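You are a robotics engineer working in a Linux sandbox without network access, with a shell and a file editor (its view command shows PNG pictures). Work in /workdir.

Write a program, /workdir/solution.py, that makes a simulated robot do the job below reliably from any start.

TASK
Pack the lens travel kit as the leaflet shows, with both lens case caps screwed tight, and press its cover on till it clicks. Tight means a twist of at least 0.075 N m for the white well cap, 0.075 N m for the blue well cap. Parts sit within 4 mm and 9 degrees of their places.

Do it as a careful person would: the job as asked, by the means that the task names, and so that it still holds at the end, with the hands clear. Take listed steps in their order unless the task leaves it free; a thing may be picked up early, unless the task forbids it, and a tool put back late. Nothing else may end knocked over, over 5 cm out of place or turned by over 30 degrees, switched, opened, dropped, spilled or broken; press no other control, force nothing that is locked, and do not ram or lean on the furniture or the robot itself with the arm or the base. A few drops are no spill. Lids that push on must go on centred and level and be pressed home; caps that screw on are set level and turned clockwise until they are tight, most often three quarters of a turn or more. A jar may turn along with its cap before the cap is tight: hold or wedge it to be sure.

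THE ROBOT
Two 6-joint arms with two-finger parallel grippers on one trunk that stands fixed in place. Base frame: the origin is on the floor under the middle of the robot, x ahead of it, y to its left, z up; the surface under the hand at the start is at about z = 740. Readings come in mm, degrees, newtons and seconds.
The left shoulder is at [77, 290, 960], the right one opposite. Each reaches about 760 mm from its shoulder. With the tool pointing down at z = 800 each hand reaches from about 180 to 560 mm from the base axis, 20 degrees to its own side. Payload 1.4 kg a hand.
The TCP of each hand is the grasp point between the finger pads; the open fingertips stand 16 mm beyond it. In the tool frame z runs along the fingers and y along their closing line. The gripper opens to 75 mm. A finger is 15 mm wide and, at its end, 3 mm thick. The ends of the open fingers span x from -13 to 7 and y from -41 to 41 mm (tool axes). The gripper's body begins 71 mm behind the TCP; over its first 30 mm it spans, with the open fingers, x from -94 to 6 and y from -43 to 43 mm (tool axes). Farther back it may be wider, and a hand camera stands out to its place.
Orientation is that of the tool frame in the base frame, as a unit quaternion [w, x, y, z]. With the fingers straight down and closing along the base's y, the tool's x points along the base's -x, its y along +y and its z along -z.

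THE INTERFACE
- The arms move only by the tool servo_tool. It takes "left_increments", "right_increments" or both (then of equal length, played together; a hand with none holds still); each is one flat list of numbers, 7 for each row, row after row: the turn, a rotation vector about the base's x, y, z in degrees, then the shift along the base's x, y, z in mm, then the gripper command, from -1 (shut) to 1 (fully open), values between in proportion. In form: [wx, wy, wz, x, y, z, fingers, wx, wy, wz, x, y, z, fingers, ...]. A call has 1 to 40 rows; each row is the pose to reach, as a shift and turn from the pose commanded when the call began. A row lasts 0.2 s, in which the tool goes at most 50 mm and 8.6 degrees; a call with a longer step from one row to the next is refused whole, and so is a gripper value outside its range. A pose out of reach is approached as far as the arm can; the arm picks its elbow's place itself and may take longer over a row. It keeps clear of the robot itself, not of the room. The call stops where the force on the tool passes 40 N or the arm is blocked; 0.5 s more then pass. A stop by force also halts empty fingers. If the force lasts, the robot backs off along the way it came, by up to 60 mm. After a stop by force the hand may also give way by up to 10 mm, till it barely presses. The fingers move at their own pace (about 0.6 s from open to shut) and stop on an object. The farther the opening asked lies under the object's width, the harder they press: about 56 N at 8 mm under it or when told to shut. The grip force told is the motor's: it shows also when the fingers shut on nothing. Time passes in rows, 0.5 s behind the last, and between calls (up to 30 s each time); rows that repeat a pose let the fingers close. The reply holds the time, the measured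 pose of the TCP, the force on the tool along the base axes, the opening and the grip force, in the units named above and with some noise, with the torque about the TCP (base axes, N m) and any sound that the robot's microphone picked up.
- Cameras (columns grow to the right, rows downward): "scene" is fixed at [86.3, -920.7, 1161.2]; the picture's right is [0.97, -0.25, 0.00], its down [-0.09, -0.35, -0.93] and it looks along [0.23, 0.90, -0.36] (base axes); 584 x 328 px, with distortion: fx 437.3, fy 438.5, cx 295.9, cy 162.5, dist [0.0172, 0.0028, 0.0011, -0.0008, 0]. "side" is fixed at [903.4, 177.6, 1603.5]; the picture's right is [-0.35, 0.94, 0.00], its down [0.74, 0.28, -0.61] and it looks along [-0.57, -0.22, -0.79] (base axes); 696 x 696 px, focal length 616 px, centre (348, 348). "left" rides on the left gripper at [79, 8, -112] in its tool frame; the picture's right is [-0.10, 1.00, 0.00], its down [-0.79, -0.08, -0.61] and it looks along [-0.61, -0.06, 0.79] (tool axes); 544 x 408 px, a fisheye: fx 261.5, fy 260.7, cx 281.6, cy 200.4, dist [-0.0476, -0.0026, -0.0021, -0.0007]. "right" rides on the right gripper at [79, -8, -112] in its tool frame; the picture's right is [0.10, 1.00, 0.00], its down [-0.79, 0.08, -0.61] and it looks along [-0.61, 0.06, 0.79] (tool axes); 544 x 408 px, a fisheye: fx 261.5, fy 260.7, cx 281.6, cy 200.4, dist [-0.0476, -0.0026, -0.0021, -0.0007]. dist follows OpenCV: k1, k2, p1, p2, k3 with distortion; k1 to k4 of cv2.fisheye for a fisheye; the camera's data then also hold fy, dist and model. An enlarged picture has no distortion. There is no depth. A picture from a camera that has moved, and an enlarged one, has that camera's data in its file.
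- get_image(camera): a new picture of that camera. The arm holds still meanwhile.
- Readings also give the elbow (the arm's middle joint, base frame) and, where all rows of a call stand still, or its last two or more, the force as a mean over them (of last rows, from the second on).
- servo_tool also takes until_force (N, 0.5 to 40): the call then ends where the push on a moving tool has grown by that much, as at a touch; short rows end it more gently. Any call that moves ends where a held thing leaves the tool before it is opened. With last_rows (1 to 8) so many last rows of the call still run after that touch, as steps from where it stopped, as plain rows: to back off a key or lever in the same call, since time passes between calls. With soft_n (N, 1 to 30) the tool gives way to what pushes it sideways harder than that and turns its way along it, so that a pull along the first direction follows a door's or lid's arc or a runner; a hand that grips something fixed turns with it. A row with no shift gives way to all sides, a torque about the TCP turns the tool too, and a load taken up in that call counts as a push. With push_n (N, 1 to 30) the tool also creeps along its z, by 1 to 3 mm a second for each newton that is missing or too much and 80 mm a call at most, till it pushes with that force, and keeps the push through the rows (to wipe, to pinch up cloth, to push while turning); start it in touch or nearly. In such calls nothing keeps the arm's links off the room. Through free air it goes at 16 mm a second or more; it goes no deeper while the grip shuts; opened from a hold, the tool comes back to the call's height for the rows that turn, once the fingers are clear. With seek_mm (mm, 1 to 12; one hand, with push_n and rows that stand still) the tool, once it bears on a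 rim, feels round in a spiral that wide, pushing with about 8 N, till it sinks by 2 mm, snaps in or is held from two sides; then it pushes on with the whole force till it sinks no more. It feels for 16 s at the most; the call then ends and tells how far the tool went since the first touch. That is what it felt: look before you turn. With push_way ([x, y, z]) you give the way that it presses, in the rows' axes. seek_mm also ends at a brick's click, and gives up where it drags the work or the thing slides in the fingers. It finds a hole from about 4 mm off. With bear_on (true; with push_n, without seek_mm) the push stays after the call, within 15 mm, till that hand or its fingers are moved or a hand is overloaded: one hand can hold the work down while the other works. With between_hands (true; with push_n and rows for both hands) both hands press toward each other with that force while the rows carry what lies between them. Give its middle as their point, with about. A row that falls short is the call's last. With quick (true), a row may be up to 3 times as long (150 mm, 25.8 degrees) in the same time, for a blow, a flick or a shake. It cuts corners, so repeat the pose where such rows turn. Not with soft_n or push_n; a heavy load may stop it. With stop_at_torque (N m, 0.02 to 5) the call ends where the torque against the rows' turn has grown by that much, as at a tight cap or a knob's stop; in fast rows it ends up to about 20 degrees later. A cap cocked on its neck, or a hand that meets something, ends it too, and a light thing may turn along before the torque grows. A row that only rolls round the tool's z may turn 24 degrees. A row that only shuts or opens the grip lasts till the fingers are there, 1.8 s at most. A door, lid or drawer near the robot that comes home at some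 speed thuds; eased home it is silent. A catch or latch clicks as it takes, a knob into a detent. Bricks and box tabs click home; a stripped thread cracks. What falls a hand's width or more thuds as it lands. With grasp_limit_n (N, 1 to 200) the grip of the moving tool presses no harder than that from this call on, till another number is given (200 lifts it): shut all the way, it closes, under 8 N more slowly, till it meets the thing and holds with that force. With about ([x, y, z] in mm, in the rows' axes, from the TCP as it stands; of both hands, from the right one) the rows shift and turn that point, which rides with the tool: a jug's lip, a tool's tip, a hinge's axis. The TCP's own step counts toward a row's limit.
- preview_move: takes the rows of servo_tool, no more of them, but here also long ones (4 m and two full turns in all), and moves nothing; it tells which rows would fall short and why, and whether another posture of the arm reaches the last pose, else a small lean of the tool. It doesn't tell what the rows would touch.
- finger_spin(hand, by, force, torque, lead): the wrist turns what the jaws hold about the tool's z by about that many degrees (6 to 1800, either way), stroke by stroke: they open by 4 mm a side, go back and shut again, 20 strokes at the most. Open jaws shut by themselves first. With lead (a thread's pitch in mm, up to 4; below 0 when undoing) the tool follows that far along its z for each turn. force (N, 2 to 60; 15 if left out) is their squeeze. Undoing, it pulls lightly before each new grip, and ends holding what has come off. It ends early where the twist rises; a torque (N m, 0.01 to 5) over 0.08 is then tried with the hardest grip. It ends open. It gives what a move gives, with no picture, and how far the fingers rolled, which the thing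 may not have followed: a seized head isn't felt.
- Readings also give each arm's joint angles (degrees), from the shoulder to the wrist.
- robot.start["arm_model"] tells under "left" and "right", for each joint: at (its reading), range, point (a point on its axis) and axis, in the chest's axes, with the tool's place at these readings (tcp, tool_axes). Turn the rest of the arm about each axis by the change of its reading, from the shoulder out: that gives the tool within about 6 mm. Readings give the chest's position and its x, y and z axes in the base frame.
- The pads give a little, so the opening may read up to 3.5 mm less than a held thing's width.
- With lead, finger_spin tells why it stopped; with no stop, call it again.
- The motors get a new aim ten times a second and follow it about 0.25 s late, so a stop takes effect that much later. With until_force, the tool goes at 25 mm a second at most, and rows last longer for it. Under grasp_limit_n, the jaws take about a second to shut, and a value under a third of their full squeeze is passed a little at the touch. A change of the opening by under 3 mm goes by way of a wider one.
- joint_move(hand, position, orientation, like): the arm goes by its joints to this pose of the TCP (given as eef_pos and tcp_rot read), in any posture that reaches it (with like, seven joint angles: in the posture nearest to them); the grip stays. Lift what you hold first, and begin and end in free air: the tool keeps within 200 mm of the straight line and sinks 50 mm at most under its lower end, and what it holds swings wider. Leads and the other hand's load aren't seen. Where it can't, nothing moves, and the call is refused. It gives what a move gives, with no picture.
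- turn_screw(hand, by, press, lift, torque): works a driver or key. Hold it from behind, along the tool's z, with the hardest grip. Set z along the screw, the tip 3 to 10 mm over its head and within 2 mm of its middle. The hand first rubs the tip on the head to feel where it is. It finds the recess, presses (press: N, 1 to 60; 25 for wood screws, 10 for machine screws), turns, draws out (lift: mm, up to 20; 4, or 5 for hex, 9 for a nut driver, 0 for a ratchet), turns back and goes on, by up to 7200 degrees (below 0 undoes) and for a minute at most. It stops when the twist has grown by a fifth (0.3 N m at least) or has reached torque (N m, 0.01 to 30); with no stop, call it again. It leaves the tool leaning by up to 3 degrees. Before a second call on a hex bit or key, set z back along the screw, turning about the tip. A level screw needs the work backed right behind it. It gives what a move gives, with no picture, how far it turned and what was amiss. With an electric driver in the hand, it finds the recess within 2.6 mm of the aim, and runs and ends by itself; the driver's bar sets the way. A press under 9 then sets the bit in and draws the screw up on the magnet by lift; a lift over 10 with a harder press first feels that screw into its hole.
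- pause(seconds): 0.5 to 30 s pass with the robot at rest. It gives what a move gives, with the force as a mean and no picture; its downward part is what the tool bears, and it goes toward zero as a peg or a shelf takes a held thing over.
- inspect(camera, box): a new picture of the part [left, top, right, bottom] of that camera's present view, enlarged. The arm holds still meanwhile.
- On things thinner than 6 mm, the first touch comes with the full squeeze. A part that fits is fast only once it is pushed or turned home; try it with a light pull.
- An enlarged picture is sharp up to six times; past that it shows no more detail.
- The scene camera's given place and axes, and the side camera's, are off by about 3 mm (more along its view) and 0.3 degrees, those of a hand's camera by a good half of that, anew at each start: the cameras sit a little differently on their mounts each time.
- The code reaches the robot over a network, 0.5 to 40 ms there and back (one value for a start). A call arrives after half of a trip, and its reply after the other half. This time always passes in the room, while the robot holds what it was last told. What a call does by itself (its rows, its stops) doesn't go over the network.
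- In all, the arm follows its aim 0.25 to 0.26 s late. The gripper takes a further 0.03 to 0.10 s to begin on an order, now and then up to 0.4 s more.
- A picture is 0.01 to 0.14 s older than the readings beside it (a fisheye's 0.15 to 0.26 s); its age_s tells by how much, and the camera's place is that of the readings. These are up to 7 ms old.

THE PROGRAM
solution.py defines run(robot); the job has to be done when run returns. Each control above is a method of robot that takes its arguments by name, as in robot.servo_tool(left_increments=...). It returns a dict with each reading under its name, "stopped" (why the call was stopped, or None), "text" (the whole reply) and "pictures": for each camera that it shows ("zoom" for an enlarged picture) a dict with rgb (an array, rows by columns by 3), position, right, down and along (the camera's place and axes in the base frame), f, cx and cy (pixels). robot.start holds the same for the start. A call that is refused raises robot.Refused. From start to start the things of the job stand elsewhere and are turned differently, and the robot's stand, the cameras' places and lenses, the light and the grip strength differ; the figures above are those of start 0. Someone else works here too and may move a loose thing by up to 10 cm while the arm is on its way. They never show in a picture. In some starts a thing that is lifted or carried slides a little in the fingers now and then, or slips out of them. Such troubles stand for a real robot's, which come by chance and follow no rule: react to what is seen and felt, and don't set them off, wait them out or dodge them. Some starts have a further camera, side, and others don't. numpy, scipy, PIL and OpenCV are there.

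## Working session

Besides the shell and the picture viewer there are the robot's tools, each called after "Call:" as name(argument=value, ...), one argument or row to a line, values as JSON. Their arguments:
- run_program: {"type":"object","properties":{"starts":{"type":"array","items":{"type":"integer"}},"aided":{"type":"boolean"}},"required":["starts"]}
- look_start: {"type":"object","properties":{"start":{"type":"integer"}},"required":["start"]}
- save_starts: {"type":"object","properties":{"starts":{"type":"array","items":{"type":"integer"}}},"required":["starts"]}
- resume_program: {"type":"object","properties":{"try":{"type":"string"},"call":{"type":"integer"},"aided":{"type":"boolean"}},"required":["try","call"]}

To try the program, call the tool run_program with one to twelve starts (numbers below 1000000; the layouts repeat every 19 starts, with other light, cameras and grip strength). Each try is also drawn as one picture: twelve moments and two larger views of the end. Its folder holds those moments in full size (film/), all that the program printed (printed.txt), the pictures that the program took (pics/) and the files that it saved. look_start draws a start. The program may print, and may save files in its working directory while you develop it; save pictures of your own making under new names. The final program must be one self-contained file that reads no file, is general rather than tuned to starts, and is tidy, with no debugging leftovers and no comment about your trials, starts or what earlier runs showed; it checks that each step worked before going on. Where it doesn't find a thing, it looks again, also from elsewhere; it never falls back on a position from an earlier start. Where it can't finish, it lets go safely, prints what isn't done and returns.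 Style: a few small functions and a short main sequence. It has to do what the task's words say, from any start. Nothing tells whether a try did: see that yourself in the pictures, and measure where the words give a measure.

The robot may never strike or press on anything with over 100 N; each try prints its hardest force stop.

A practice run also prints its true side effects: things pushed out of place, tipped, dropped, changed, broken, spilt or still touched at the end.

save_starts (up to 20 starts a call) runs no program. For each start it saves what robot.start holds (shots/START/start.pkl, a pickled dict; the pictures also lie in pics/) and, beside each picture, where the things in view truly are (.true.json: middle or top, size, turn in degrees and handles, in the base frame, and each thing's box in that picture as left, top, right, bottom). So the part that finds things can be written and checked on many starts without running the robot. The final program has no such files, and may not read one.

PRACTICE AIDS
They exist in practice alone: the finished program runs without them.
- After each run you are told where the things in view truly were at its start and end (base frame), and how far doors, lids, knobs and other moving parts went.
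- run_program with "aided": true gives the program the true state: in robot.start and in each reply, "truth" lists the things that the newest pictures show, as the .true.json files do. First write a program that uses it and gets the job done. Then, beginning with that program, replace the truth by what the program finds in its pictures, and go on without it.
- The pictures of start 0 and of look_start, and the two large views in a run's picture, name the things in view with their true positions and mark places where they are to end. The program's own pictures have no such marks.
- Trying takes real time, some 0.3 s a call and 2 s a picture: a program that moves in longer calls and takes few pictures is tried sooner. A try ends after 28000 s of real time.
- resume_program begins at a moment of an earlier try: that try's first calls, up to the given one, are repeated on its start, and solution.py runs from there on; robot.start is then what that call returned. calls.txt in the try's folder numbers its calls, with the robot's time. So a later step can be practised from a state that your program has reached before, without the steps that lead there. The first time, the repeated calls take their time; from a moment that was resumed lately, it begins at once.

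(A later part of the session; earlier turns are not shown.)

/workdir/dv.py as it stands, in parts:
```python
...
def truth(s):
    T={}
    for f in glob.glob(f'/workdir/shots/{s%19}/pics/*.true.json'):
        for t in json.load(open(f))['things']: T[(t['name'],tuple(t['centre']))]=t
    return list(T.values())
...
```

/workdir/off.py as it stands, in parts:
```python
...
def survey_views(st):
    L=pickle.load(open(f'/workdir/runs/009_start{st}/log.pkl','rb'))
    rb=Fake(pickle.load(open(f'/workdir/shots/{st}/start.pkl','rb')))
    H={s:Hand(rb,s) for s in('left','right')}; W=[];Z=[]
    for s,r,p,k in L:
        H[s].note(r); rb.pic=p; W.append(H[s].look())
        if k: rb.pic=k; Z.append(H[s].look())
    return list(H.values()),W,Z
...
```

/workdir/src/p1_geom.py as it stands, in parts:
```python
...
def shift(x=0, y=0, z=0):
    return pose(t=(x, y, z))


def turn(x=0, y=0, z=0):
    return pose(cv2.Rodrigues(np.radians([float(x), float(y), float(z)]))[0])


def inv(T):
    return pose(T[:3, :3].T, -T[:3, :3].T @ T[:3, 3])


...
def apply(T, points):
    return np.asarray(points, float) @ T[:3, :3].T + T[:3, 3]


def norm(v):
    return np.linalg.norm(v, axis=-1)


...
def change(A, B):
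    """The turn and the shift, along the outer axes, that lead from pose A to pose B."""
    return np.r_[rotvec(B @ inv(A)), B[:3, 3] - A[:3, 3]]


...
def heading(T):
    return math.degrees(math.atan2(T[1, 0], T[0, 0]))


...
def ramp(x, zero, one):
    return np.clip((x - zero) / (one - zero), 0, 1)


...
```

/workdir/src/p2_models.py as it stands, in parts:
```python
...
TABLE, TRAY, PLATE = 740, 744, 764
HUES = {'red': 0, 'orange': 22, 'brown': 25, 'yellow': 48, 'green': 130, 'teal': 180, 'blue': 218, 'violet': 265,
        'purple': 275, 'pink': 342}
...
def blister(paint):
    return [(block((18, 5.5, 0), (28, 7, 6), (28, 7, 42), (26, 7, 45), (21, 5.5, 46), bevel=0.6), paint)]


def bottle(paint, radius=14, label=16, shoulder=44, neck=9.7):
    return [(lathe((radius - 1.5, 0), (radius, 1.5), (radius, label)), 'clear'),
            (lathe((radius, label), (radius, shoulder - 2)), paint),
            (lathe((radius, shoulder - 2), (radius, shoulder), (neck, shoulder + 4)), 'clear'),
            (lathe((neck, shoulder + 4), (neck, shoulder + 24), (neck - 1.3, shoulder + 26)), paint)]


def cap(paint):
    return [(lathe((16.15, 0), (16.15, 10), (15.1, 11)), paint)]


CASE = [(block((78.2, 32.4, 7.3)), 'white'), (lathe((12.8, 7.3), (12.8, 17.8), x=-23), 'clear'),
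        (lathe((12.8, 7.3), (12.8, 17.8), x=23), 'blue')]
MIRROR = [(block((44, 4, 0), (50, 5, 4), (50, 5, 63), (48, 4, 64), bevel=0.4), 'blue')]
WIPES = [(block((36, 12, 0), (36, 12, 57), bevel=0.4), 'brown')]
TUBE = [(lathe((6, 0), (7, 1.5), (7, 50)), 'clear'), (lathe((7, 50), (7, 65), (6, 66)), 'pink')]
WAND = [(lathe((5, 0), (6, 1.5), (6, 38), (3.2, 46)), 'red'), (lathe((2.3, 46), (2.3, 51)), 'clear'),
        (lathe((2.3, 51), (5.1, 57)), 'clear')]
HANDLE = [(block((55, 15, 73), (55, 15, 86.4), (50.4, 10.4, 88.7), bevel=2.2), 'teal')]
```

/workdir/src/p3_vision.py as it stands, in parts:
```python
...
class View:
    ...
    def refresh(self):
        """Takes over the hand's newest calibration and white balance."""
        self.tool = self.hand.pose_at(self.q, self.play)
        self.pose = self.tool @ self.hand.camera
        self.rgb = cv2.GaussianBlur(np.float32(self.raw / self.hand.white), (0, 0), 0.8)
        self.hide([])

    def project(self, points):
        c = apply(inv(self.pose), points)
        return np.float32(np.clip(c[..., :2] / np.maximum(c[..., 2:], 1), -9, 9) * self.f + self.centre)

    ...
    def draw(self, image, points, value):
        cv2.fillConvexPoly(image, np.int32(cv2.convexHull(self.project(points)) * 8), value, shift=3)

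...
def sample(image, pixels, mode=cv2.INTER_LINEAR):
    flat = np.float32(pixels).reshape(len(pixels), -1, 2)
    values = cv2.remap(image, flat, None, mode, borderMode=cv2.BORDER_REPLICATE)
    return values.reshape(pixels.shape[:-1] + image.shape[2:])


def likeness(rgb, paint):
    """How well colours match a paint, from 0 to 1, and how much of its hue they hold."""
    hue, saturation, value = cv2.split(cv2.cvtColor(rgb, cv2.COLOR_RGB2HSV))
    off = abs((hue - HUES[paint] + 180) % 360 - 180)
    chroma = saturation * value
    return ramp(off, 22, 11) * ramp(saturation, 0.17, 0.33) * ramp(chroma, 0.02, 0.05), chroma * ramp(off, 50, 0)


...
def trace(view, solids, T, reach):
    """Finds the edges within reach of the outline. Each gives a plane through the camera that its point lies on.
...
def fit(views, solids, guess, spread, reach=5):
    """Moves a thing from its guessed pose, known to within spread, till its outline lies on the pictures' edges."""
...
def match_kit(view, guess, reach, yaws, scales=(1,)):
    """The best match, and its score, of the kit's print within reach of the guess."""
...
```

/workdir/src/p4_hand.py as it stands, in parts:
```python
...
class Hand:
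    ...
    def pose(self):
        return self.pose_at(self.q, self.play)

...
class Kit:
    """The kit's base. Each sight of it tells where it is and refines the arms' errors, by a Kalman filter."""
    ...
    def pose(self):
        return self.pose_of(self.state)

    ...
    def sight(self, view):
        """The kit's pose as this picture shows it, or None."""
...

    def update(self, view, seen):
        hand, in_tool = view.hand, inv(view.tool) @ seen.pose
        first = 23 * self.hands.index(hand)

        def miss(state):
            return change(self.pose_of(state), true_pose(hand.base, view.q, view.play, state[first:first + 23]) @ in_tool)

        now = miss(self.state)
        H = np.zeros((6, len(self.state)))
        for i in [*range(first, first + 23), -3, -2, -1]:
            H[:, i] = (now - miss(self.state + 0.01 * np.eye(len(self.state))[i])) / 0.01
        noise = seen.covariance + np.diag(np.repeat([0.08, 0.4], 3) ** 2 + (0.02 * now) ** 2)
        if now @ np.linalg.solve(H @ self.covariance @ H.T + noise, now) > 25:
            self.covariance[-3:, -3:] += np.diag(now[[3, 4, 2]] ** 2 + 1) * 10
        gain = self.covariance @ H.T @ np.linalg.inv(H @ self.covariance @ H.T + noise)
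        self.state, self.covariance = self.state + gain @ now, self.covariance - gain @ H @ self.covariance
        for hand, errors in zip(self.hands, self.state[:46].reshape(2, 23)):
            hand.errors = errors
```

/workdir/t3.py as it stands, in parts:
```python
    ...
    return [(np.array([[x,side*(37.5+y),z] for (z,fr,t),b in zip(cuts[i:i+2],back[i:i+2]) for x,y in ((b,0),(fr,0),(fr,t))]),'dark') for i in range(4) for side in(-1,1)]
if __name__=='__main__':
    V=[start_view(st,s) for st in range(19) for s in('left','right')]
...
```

```bash
cd /workdir
python3 - <<'E'
s=open('src/p2_models.py').read()
s+='''class Part:
    """A thing to pack: its looks, where it is gripped and where it goes. Its frame stands at its foot.

    core is a point that shows its paint from all sides; seat is its place, from the middle of the kit's top;
    grips are (x, height of the fingertips, width, directions of the tool's x); turns are those it may sit in.
    """

    def __init__(self, name, solids, paint, core, size, seat, grips, turns=(0,), racked=False):
        self.name, self.solids, self.paint, self.core, self.size = name, solids, paint, np.array(core), np.array(size)
        self.seat, self.grips, self.turns, self.racked = shift(*seat), grips, turns, racked
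        self.pose, self.packed = None, False

    def hulls(self, T):
        return [apply(T, corners) for corners, _ in self.solids]


ROUND, FLAT, EDGE = range(0, 360, 15), (0, 180), (90, 270)


def leaflet_parts():
    """The parts in the leaflet's order."""
    parts = [Part('lens case', CASE, 'blue', (23, 0, 14), (79, 33, 18), (52, -48, -5),
                  [(-23, 9, 26, ROUND), (23, 9, 26, ROUND)])]
    for paint, x in (('white', 29), ('blue', 75)):
        parts.append(Part(paint + ' cap', cap(paint), paint, (0, 0, 10), (32.5, 32.5, 11), (x, -48, 4),
                          [(0, 2.5, 32.5, ROUND)], ROUND))
    for (paint, x), y in itertools.product((('blue', -78), ('purple', -30)), (4, -16, -36, -56)):
        parts.append(Part(paint + ' blister', blister(paint), paint, (0, 0, 43), (28, 7, 46), (x, y, -18),
                          [(0, 29, 7, FLAT), (0, 27, 28, EDGE)], racked=True))
    parts += [Part('mirror', MIRROR, 'blue', (0, 0, 63), (50, 5, 64), (42, 16, -18),
                   [(0, 45, 5, FLAT), (0, 45, 50, EDGE)], racked=True),
              Part('wipes', WIPES, 'brown', (0, 0, 54), (36, 12, 57), (30, -10, -18),
                   [(0, 39, 12, FLAT), (0, 39, 36, EDGE)], FLAT),
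              Part('tweezers tube', TUBE, 'pink', (0, 0, 59), (14, 14, 66), (86, 52, -18),
                   [(0, 48, 14, ROUND)], ROUND, racked=True),
              Part('wand', WAND, 'red', (0, 0, 28), (12, 12, 57), (86, 16, -18),
                   [(0, 23, 12, ROUND)], ROUND, racked=True)]
    for name, paint, x in (('solution', 'violet', -78), ('saline', 'green', -33), ('cleaner', 'orange', 12)):
        parts.append(Part(name + ' bottle', bottle(paint), paint, (0, 0, 61), (28, 28, 70), (x, 48, -18),
                          [(0, 51, 19.5, ROUND)], ROUND))
    parts.append(Part('drops bottle', bottle('yellow', 11, 6, 34, 6.6), 'yellow', (0, 0, 52), (22, 22, 60),
                      (52, 48, -18), [(0, 41, 13.2, ROUND)], ROUND))
    parts.append(Part('cover', HANDLE, 'teal', (0, 0, 82), (212, 152, 73), (0, 0, -10),
                      [(0, 75.5, 15, FLAT), (0, 75.5, 55, EDGE)], FLAT))
    return parts


'''
open('src/p2_models.py','w').write(s)
s=open('src/p3_vision.py').read()
s+='''def paint_share(views, part, T):
    """The share of the part's painted faces, at pose T, that show that paint in these pictures."""
    matches = []
    for view in views:
        mask = np.zeros_like(view.free)
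        for corners, paint in part.solids:
            view.draw(mask, apply(T, corners), int(paint == part.paint))
        colours = view.rgb[cv2.erode(mask, None) & view.free > 0]
        if len(colours) and part.paint in HUES:
            matches.append(likeness(colours[None], part.paint)[0].mean())
        elif len(colours):
            grey, light = colours.min(1), np.percentile(colours, 80)
            lettered = ramp((grey < 0.6 * light).mean(), 0, 0.02)
            matches.append(lettered * ((grey > 0.5 * light) & (grey > 0.85 * colours.max(1))).mean())
    return np.mean(matches) if matches else 0


def paint_spots(views, paint, height, middle, reach):
    """The places at this height, within reach of middle, where the pictures agree on a small patch of a paint."""
    x, y = np.meshgrid(*(np.arange(m - r, m + r, 2.5) for m, r in zip(middle, reach)))
    field, votes, voters = np.dstack([x, y, 0 * x + height]), 0, 0.3
    for view in views:
        pixels = view.project(field)
        if paint in HUES:
            seen = sample(likeness(view.rgb, paint)[0], pixels)
            patch = cv2.GaussianBlur(seen, (0, 0), 2) - cv2.GaussianBlur(seen, (0, 0), 12)
        else:
            seen = cv2.medianBlur(sample(np.log(view.rgb.min(-1) + 0.02), pixels), 5)
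            patch = cv2.morphologyEx(seen, cv2.MORPH_TOPHAT, np.ones((17, 17)))
            patch = cv2.GaussianBlur(ramp(patch, 0.05, 0.25), (0, 0), 3)
            patch -= cv2.GaussianBlur(patch, (0, 0), 8)
        weight = sample(view.free, pixels, cv2.INTER_NEAREST) * ramp(norm(field - view.pose[:3, 3]), 650, 300)
        votes, voters = votes + weight * patch, voters + weight
    score = votes / voters
    peaks = (score == cv2.dilate(score, np.ones((11, 11)))) & (score > 0.07)
    return field[peaks][np.argsort(-score[peaks])]


def views_of(views, point, count=4):
    """The nearest of the pictures that show this point."""
    showing = [view for view in views if sample(view.free, view.project([point]), cv2.INTER_NEAREST)[0]]
    return sorted(showing, key=lambda view: norm(view.pose[:3, 3] - point))[:count]


def stand(views, part, guess, reach=6):
    """Fits a part that rests on the table, a tray or a rack near the guess; gives a score and its pose."""
    seen = fit(views, part.solids, guess, [0.3, 0.3, 15, reach, reach, 2], reach)
    share = paint_share(views, part, seen.pose) if seen.support > 0.3 else 0
    return seen.support * ramp(share, 0.05, 0.25 if part.solids is MIRROR else 0.55), seen.pose


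def search(views, part, middle=(510, -30), reach=(370, 620)):
    """All the places where these pictures show such a part, the surest first, with their scores."""
    level = TRAY + 2 if part.racked else (TABLE + TRAY) / 2
    yaws = (0,) if part.turns is ROUND else range(0, 360, 20) if part.solids is CASE else range(-180, 0, 30)
    finds = []
    for spot in paint_spots(views, part.paint, level + part.core[2], middle, reach)[:10]:
        near = views_of(views, spot)
        guesses = [shift(*spot) @ turn(z=yaw) @ shift(*-part.core) for yaw in yaws]
        guesses.sort(key=lambda T: -sum(trace(view, part.solids, T, 3)[:, 8].sum() for view in near))
        finds.append(max((stand(near, part, T) for T in guesses[:3]), key=lambda find: find[0]))
    return sorted(finds, key=lambda find: -find[0])


'''
open('src/p3_vision.py','w').write(s)
s=open('src/p4_hand.py').read()
s=s.replace('''    def update(self, view, seen):''','''    def whiteness(self, view):
        """The colour of the white top in a picture that has sighted the kit."""
        spots = apply(self.pose, [[x, y, 0] for x in (-98, -54, -5, 70, 98) for y in (-26, -6, 28, 68)])
        return np.percentile(sample(view.raw, view.project(spots)), 70, axis=0)

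    def update(self, view, seen):''')
open('src/p4_hand.py','w').write(s)
E
cat > t4.py <<'E'
from off import *
def prep(st):
    H,W,Z=survey_views(st)
    kit=Kit(H,match_kit(W[7],shift(430,30,PLATE),200,range(0,360,5))[1])
    for v in [W[7]]+Z[::-1]:
        v.refresh();f=kit.sight(v)
        if f and f.count>600: v.hand.white=kit.whiteness(v)
    for v in W: v.refresh()
    t=[t for t in truth(st) if 'base' in t['name']][0];G=kit.pose@inv(shift(*t['centre'][:2],764)@turn(z=t['yaw']))
    return kit,W,[(t['name'],G@shift(*t['centre'][:2],t['centre'][2]-t['size'][2]/2)@turn(z=t['yaw'])) for t in truth(st)]
if __name__=='__main__':
  for st in map(int,sys.argv[1:]):
    kit,W,TR=prep(st);done=set();t0=time.time();print('==',st)
    for p in leaflet_parts():
        if p.name in done: continue
        done.add(p.name);F=search(W,p);n=4 if 'blister' in p.name else 1;o=[]
        for sc,T in F[:n]:
            nm,U=min(TR,key=lambda t:norm(t[1][:3,3]-T[:3,3]));d=change(U,T)
            o.append('%.2f '%sc+(str(d[2+(p.turns is ROUND):].round().astype(int)) if norm(d[3:])<15 else 'at%s'%np.r_[T[:3,3],heading(T)].round().astype(int)))
        print(p.name[:9],*o,'| next',['%.2f'%f[0] for f in F[n:n+1]],end='; ')
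    print(time.time()-t0)
E
python3 t4.py 2 4 5 9 | tr -s ' ' & python3 t4.py 11 13 14 16 | tr -s ' ' ; wait
```

```text
== 11
lens case 0.82 at[219 -32 739 137] | next ['0.39']; white cap 0.82 at[ 473 -132 745 -6] | next ['0.34']; blue cap 0.97 at[ 627 -319 743 -17] | next ['0.94']; blue blis 0.75 [0 2 0 1] 0.71 [0 1 0 1] 0.69 [0 1 0 0] 0.63 [-2 2 1 2] | next ['0.46']; purple bl 0.74 [0 1 0 2] 0.68 [-1 1 1 1] 0.66 [1 1 0 0] 0.65 [2 3 1 1] | next ['0.46']; mirror 0.63 [ 0 0 -1 -1] | next ['0.63']; wipes 0.96 at[ 383 -216 744 -100] | next ['0.00']; tweezers 0.80 [ 0 -1 0] | next ['0.00']; wand 0.78 [-1 -1 1] | next ['0.00']; solution 0.93 [-1 -2 1] | next ['0.00']; saline bo 0.85 [-2 0 1] | next ['0.00']; cleaner b 0.96 [-1 0 0] | next ['0.00']; drops bot 0.95 [-1 0 -1] | next ['0.00']; cover 0.68 at[435 347 741 -88] | next ['0.58']; 12.05352258682251
== 13
lens case 0.75 at[ 616 -175 739 13] | next ['0.20']; white cap 0.77 at[ 377 -151 742 -13] | next ['0.00']; blue cap 1.00 at[356 -51 741 6] | next ['0.88']; blue blis 0.60 [-4 -1 0 0] 0.59 [-1 -1 -1 -1] 0.58 [ 0 -2 -1 0] 0.57 [ 0 -2 0 1] | next ['0.56']; purple bl 0.59 [ 0 -1 -1 -1] 0.52 [ 1 -1 0 0] 0.50 [-1 -2 0 1] 0.42 [-1 -2 0 0] | next ['0.36']; mirror 0.61 [0 0 0 0] | next ['0.00']; wipes 0.87 at[ 393 -247 745 -104] | next ['0.42']; tweezers 0.80 [1 0 0] | next ['0.00']; wand 0.77 [1 0 0] | next ['0.00']; solution 0.83 [1 0 1] | next ['0.00']; saline bo 0.69 [ 1 -1 0] | next ['0.00']; cleaner b 0.90 [-2 1 1] | next ['0.00']; drops bot 0.81 [ 0 -1 1] | next ['0.00']; cover 0.00 at[ 592 225 742 -120] | next ['0.00']; 11.577929735183716
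== 14
lens case 0.74 at[ 295 -153 745 -161] | next ['0.17']; white cap 0.86 at[ 442 -338 743 -3] | next ['0.38']; blue cap 1.00 at[183 -95 742 -16] | next ['0.80']; blue blis 0.70 [-3 2 1 1] 0.69 [1 3 1 1] 0.64 [-1 2 -1 -1] 0.43 [0 2 0 1] | next ['0.36']; purple bl 0.77 [-2 1 0 2] 0.75 [-1 2 0 -1] 0.57 [-1 3 -1 -1] 0.46 [-3 4 2 1] | next ['0.37']; mirror 0.60 [ 0 -2 0 -1] | next ['0.00']; wipes 0.78 at[ 614 -266 742 -162] | next ['0.00']; tweezers 0.67 [-2 0 0] | next ['0.00']; wand 0.75 [-2 0 2] | next ['0.00']; solution 0.89 [-4 0 2] | next ['0.00']; saline bo 0.59 [-1 -2 2] | next ['0.00']; cleaner b 0.77 [-2 0 2] | next ['0.15']; drops bot 0.84 [-1 0 0] | next ['0.00']; cover 0.70 at[423 408 743 -86] | next ['0.54']; 11.17379117012024
== 16
lens case 0.71 at[ 376 -470 741 105] | next ['0.31']; white cap 0.66 at[ 233 -297 748 -1] | next ['0.31']; blue cap 0.96 at[464 100 740 -13] | next ['0.65']; blue blis 0.70 [-1 2 1 1] 0.67 [-1 1 0 0] 0.65 [3 3 0 1] 0.52 [10 1 11 8] | next ['0.46']; purple bl 0.81 [0 2 0 3] 0.75 [-2 2 0 1] 0.63 [0 2 1 0] 0.61 [1 4 0 1] | next ['0.36']; mirror 0.63 [-1 -2 1 1] | next ['0.00']; wipes 0.97 at[ 481 26 739 -168] | next ['0.00']; tweezers 0.75 [-3 1 2] | next ['0.00']; wand 0.56 [-3 2 4] | next ['0.00']; solution 0.78 [-1 -1 1] | next ['0.00']; saline bo 0.82 [-2 0 1] | next ['0.00']; cleaner b 0.91 [-2 1 0] | next ['0.00']; drops bot 0.70 [-3 1 1] | next ['0.00']; cover 0.71 at[440 354 741 -89] | next ['0.57']; 11.639732599258423
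== 2
lens case 0.79 at[343 -11 739 58] | next ['0.13']; white cap 0.63 at[ 698 -434 743 13] | next ['0.37']; blue cap 1.00 at[ 371 -241 745 -3] | next ['0.92']; blue blis 0.68 [1 3 0 0] 0.64 [-1 1 0 -1] 0.61 [0 3 1 0] 0.51 [-1 2 1 -1] | next ['0.39']; purple bl 0.62 [-1 1 0 0] 0.61 [-1 3 0 0] 0.53 [-1 2 0 0] 0.51 [-2 2 1 0] | next ['0.50']; mirror 0.60 [ 0 -2 0 -1] | next ['0.56']; wipes 1.00 at[ 286 -196 741 -170] | next ['0.42']; tweezers 0.74 [-1 0 -2] | next ['0.17']; wand 0.72 [-2 -1 -1] | next ['0.00']; solution 0.88 [-1 -2 -1] | next ['0.00']; saline bo 0.76 [-4 -1 0] | next ['0.00']; cleaner b 0.86 [-3 -2 -1] | next ['0.00']; drops bot 0.94 [-1 0 0] | next ['0.00']; cover 1.00 at[534 254 741 -93] | next ['0.59']; 11.850579738616943
== 4
lens case 0.68 at[ 431 -176 744 -90] | next ['0.39']; white cap 0.59 at[ 683 -198 743 8] | next ['0.45']; blue cap 0.99 at[ 589 -326 747 3] | next ['0.78']; blue blis 0.70 [-1 1 1 0] 0.68 [0 2 1 0] 0.68 [-2 2 1 1] 0.53 [-1 1 0 2] | next ['0.41']; purple bl 0.75 [-1 2 1 1] 0.75 [0 2 0 0] 0.53 [-2 2 1 -1] 0.45 [0 1 1 0] | next ['0.43']; mirror 0.55 [ 0 -2 0 0] | next ['0.37']; wipes 0.92 at[ 736 -343 742 -29] | next ['0.00']; tweezers 0.89 [-2 0 2] | next ['0.00']; wand 0.83 [-1 1 1] | next ['0.00']; solution 0.86 [-1 0 1] | next ['0.00']; saline bo 0.87 [0 0 1] | next ['0.00']; cleaner b 0.72 [0 1 0] | next ['0.38']; drops bot 0.85 [-1 1 3] | next ['0.35']; cover 0.75 at[526 364 739 -87] | next ['0.64']; 11.554710626602173
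== 5
lens case 0.76 at[ 311 -401 743 98] | next ['0.30']; white cap 0.71 at[ 245 -364 744 1] | next ['0.40']; blue cap 1.00 at[ 502 -560 743 6] | next ['0.79']; blue blis 0.70 [-1 -1 0 2] 0.69 [ 0 0 -1 1] 0.65 [ 0 0 -1 1] 0.61 [-1 0 0 0] | next ['0.45']; purple bl 0.77 [-1 0 -1 0] 0.63 [-3 0 0 1] 0.61 [-1 0 0 0] 0.53 [-1 0 0 0] | next ['0.41']; mirror 0.57 [ 0 1 -1 -1] | next ['0.32']; wipes 1.00 at[ 609 -329 742 -78] | next ['0.43']; tweezers 0.73 [ 0 -1 1] | next ['0.00']; wand 0.72 [ 1 -1 2] | next ['0.00']; solution 0.78 [ 0 -2 0] | next ['0.00']; saline bo 0.84 [1 0 1] | next ['0.00']; cleaner b 0.83 [0 0 2] | next ['0.00']; drops bot 0.78 [0 0 2] | next ['0.00']; cover 0.97 at[442 204 742 -93] | next ['0.90']; 12.501346826553345
== 9
lens case 0.76 at[ 301 -357 742 -93] | next ['0.31']; white cap 0.84 at[ 376 -196 741 5] | next ['0.30']; blue cap 0.99 at[ 379 -381 746 12] | next ['0.82']; blue blis 0.70 [0 3 1 1] 0.63 [0 1 1 0] 0.60 [-2 2 2 2] 0.55 at[ 535 -318 750 -146] | next ['0.54']; purple bl 0.79 [0 0 2 1] 0.68 [-1 4 1 1] 0.61 [0 4 1 1] 0.53 [0 2 1 1] | next ['0.47']; mirror 0.69 [-1 -4 0 0] | next ['0.00']; wipes 1.00 at[ 785 -349 743 -47] | next ['0.41']; tweezers 0.80 [-5 0 1] | next ['0.04']; wand 0.79 [-5 0 0] | next ['0.00']; solution 0.92 [-6 0 0] | next ['0.00']; saline bo 0.83 [0 1 0] | next ['0.00']; cleaner b 0.88 [-7 -1 1] | next ['0.38']; drops bot 0.82 [-2 0 0] | next ['0.00']; cover 0.61 at[540 223 744 -92] | next ['0.59']; 11.537598848342896
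```

```bash
cd /workdir && ls && cat build.sh && cat src/p1_geom.py src/p2_models.py
```

```text
__pycache__
a1.py
a2.py
a3.py
a4.py
a5.py
build.sh
dv.py
e1.py
e2.py
e3.py
e4.py
e5.py
e6.py
e7.py
exp_common.py
lib0.py
lst.py
mont.py
off.py
pics
runs
shots
solution.py
src
start0
sync.py
t1.py
t2.py
t3.py
t4.py
tmp
vis0.py
#!/bin/bash
# build.sh exp.py -> experiment; build.sh -> final
cd /workdir
if [ -n "$1" ]; then cat src/p[0-9]_*.py "$@" > solution.py; else cat src/p[0-9]_*.py > solution.py; fi
python3 -m py_compile solution.py
"""Packs the lens travel kit. Lengths are in mm, angles in degrees, poses are 4 x 4 matrices."""
import collections
import itertools
import math

import cv2
import numpy as np
from scipy.spatial.transform import Rotation


class Trouble(Exception):
    """A step did not work out."""


# ---------------------------------------------------------------- geometry

def pose(R=np.eye(3), t=(0, 0, 0)):
    T = np.eye(4)
    T[:3, :3], T[:3, 3] = R, t
    return T


def shift(x=0, y=0, z=0):
    return pose(t=(x, y, z))


def turn(x=0, y=0, z=0):
    return pose(cv2.Rodrigues(np.radians([float(x), float(y), float(z)]))[0])


def inv(T):
    return pose(T[:3, :3].T, -T[:3, :3].T @ T[:3, 3])


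def rotvec(T):
    return np.degrees(Rotation.from_matrix(T[:3, :3]).as_rotvec())


def apply(T, points):
    return np.asarray(points, float) @ T[:3, :3].T + T[:3, 3]


def norm(v):
    return np.linalg.norm(v, axis=-1)


def unit(v):
    return v / (norm(v)[..., None] + 1e-12)


def change(A, B):
    """The turn and the shift, along the outer axes, that lead from pose A to pose B."""
    return np.r_[rotvec(B @ inv(A)), B[:3, 3] - A[:3, 3]]


def changed(T, d):
    return pose((turn(*d[:3]) @ T)[:3, :3], T[:3, 3] + d[3:])


def heading(T):
    return math.degrees(math.atan2(T[1, 0], T[0, 0]))


def lean(T):
    return math.degrees(math.acos(np.clip(T[2, 2], -1, 1)))


def ramp(x, zero, one):
    return np.clip((x - zero) / (one - zero), 0, 1)


# ---------------------------------------------------------------- the arms

UPPER_ARM, FOREARM, FOREARM_BEND, WRIST, TOOL = 264.0, 252.24, 13.76, 73.8, np.array([44, 0, 166.5])
JOINT_LOW, JOINT_HIGH = np.array([-120, -40, 27, -85, -80, -114]), np.array([120, 110, 150, 85, 80, 114])
DOWN = turn(y=180)


def forward(base, q):
    """The tool's pose at joint angles q, for an arm whose first axis passes through base."""
    a = np.radians([q[1], q[1] + q[2] - FOREARM_BEND, q[1] + q[2] + q[3]])
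    links = np.array([UPPER_ARM, FOREARM, WRIST])
    wrist = shift(*base) @ turn(z=q[0]) @ shift(20 + links @ np.sin(a), 0, links @ np.cos(a))
    return wrist @ turn(y=q[1] + q[2] + q[3]) @ turn(x=q[4]) @ turn(z=q[5]) @ shift(*TOOL)


def joints(base, T):
    """The joint angles for tool pose T; the elbow comes out straight if T is too far."""
    w = T[:3, 3] - T[:3, :3] @ TOOL - base
    swing = math.degrees(math.atan2(w[1], w[0]))
    S = turn(z=-swing) @ T
    pitch = math.atan2(S[0, 2], S[2, 2]) % (2 * math.pi)
    r, z = math.hypot(w[0], w[1]) - 20 - WRIST * math.sin(pitch), w[2] - WRIST * math.cos(pitch)
    bend = math.acos(np.clip((r * r + z * z - UPPER_ARM ** 2 - FOREARM ** 2) / (2 * UPPER_ARM * FOREARM), -1, 1))
    shoulder = math.atan2(r, z) - math.atan2(FOREARM * math.sin(bend), UPPER_ARM + FOREARM * math.cos(bend))
    elbow = bend + math.radians(FOREARM_BEND)
    side, roll = -math.asin(np.clip(S[1, 2], -1, 1)), math.atan2(S[1, 0], S[1, 1])
    return np.r_[swing, np.degrees([shoulder, elbow, pitch - shoulder - elbow, side, roll])]


def true_pose(base, q, play, errors):
    """The tool's pose at the readings q, given the errors of the joints, the stand and the mount, and the sag."""
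    upper, fore, wrist, side = np.sin(np.radians([q[1], q[1] + q[2] - FOREARM_BEND, q[1] + q[2] + q[3], q[4]]))
    loads = np.array([-play, wrist + 1.6 * fore + 2.4 * upper, wrist + 1.6 * fore, wrist, -0.73 * side])
    arm = forward((0, 0, 0), q + errors[:6] + np.r_[loads * errors[18:], 0])
    return shift(*base + errors[9:12]) @ turn(*errors[6:9]) @ arm @ turn(*errors[12:15]) @ shift(*errors[15:18])


ERROR_MEAN = np.r_[np.zeros(7), -0.8, np.zeros(10), 0.11, 0.13, -0.09, 0.6, 1]
ERROR_SPREAD = np.r_[0.4, 0.4, 1, 2.5, 2.5, 1.5, 0.3, 0.4, 0.3, 8, 5, 3, 0.2, 0.2, 1, 2, 1.5, 2.5, 0.02, 0.04, 0.08, 0.2, 0.2]


# ---------------------------------------------------------------- what the things look like

def lathe(*rings, x=0, y=0):
    """Corners of a round solid through rings of (radius, height)."""
    angles = np.linspace(0, 2 * np.pi, 48, endpoint=False)
    return np.array([[x + r * math.cos(a), y + r * math.sin(a), z] for r, z in rings for a in angles])


def block(*levels, x=0, y=0, bevel=0):
    """Corners of a square solid through levels of (width, depth, height)."""
    return np.unique([[x + i * (w / 2 - b), y + j * (d / 2 - bevel + b), z]
                      for w, d, z in levels for i in (-1, 1) for j in (-1, 1) for b in (0, bevel)], axis=0)


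TABLE, TRAY, PLATE = 740, 744, 764
HUES = {'red': 0, 'orange': 22, 'brown': 25, 'yellow': 48, 'green': 130, 'teal': 180, 'blue': 218, 'violet': 265,
        'purple': 275, 'pink': 342}
PAINTS = ['none', 'clear', 'dark', 'white', *HUES]
RINGS = [(-78, 48, 18.2), (-33, 48, 18.2), (12, 48, 18.2), (52, 48, 15.2), (86, 52, 11.1), (86, 16, 10.1)]
COLUMN = [(18, 38, 12), (4, 29, 8), (-16, 29, 8), (-36, 29, 8), (-56, 29, 8), (-66, 30, 6)]
FIELDS = [(x, *field) for x in (-78, -30) for field in COLUMN] + [(42, 16, 51, 6), (30, -10, 37, 13)]
KIT_PRINT = ([(lathe((r, 0), x=x, y=y), 'dark') for x, y, r in RINGS]
             + [(block((w, d, 0), x=x, y=y), 'dark') for x, y, w, d in FIELDS])
FINGER = [(16, -7, 2.5), (1, -22, 4.9), (-14, -37, 8.2), (-29, -53, 14.8), (-54, -97, 24)]


def finger_solids(gap):
    """The fingers in the tool's frame, from cuts of (z, back edge, thickness)."""
    return [np.array([[x, side * (gap / 2 + y), z] for z, back, thick in cuts for x in (back, 6) for y in (0, thick)])
            for cuts in zip(FINGER, FINGER[1:]) for side in (-1, 1)]


def blister(paint):
    return [(block((18, 5.5, 0), (28, 7, 6), (28, 7, 42), (26, 7, 45), (21, 5.5, 46), bevel=0.6), paint)]


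def bottle(paint, radius=14, label=16, shoulder=44, neck=9.7):
    return [(lathe((radius - 1.5, 0), (radius, 1.5), (radius, label)), 'clear'),
            (lathe((radius, label), (radius, shoulder - 2)), paint),
            (lathe((radius, shoulder - 2), (radius, shoulder), (neck, shoulder + 4)), 'clear'),
            (lathe((neck, shoulder + 4), (neck, shoulder + 24), (neck - 1.3, shoulder + 26)), paint)]


def cap(paint):
    return [(lathe((16.15, 0), (16.15, 10), (15.1, 11)), paint)]


CASE = [(block((78.2, 32.4, 7.3)), 'white'), (lathe((12.8, 7.3), (12.8, 17.8), x=-23), 'clear'),
        (lathe((12.8, 7.3), (12.8, 17.8), x=23), 'blue')]
MIRROR = [(block((44, 4, 0), (50, 5, 4), (50, 5, 63), (48, 4, 64), bevel=0.4), 'blue')]
WIPES = [(block((36, 12, 0), (36, 12, 57), bevel=0.4), 'brown')]
TUBE = [(lathe((6, 0), (7, 1.5), (7, 50)), 'clear'), (lathe((7, 50), (7, 65), (6, 66)), 'pink')]
WAND = [(lathe((5, 0), (6, 1.5), (6, 38), (3.2, 46)), 'red'), (lathe((2.3, 46), (2.3, 51)), 'clear'),
        (lathe((2.3, 51), (5.1, 57)), 'clear')]
HANDLE = [(block((55, 15, 73), (55, 15, 86.4), (50.4, 10.4, 88.7), bevel=2.2), 'teal')]


class Part:
    """A thing to pack: its looks, where it is gripped and where it goes. Its frame stands at its foot.

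    core is a point that shows its paint from all sides; seat is its place, from the middle of the kit's top;
    grips are (x, height of the fingertips, width, directions of the tool's x); turns are those it may sit in.
    """

    def __init__(self, name, solids, paint, core, size, seat, grips, turns=(0,), racked=False):
        self.name, self.solids, self.paint, self.core, self.size = name, solids, paint, np.array(core), np.array(size)
        self.seat, self.grips, self.turns, self.racked = shift(*seat), grips, turns, racked
        self.pose, self.packed = None, False

    def hulls(self, T):
        return [apply(T, corners) for corners, _ in self.solids]


ROUND, FLAT, EDGE = range(0, 360, 15), (0, 180), (90, 270)


def leaflet_parts():
    """The parts in the leaflet's order."""
    parts = [Part('lens case', CASE, 'blue', (23, 0, 14), (79, 33, 18), (52, -48, -5),
                  [(-23, 9, 26, ROUND), (23, 9, 26, ROUND)])]
    for paint, x in (('white', 29), ('blue', 75)):
        parts.append(Part(paint + ' cap', cap(paint), paint, (0, 0, 10), (32.5, 32.5, 11), (x, -48, 4),
                          [(0, 2.5, 32.5, ROUND)], ROUND))
    for (paint, x), y in itertools.product((('blue', -78), ('purple', -30)), (4, -16, -36, -56)):
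        parts.append(Part(paint + ' blister', blister(paint), paint, (0, 0, 43), (28, 7, 46), (x, y, -18),
                          [(0, 29, 7, FLAT), (0, 27, 28, EDGE)], racked=True))
    parts += [Part('mirror', MIRROR, 'blue', (0, 0, 63), (50, 5, 64), (42, 16, -18),
                   [(0, 45, 5, FLAT), (0, 45, 50, EDGE)], racked=True),
              Part('wipes', WIPES, 'brown', (0, 0, 54), (36, 12, 57), (30, -10, -18),
                   [(0, 39, 12, FLAT), (0, 39, 36, EDGE)], FLAT),
              Part('tweezers tube', TUBE, 'pink', (0, 0, 59), (14, 14, 66), (86, 52, -18),
                   [(0, 48, 14, ROUND)], ROUND, racked=True),
              Part('wand', WAND, 'red', (0, 0, 28), (12, 12, 57), (86, 16, -18),
                   [(0, 23, 12, ROUND)], ROUND, racked=True)]
    for name, paint, x in (('solution', 'violet', -78), ('saline', 'green', -33), ('cleaner', 'orange', 12)):
        parts.append(Part(name + ' bottle', bottle(paint), paint, (0, 0, 61), (28, 28, 70), (x, 48, -18),
                          [(0, 51, 19.5, ROUND)], ROUND))
    parts.append(Part('drops bottle', bottle('yellow', 11, 6, 34, 6.6), 'yellow', (0, 0, 52), (22, 22, 60),
                      (52, 48, -18), [(0, 41, 13.2, ROUND)], ROUND))
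    parts.append(Part('cover', HANDLE, 'teal', (0, 0, 82), (212, 152, 73), (0, 0, -10),
                      [(0, 75.5, 15, FLAT), (0, 75.5, 55, EDGE)], FLAT))
    return parts
```

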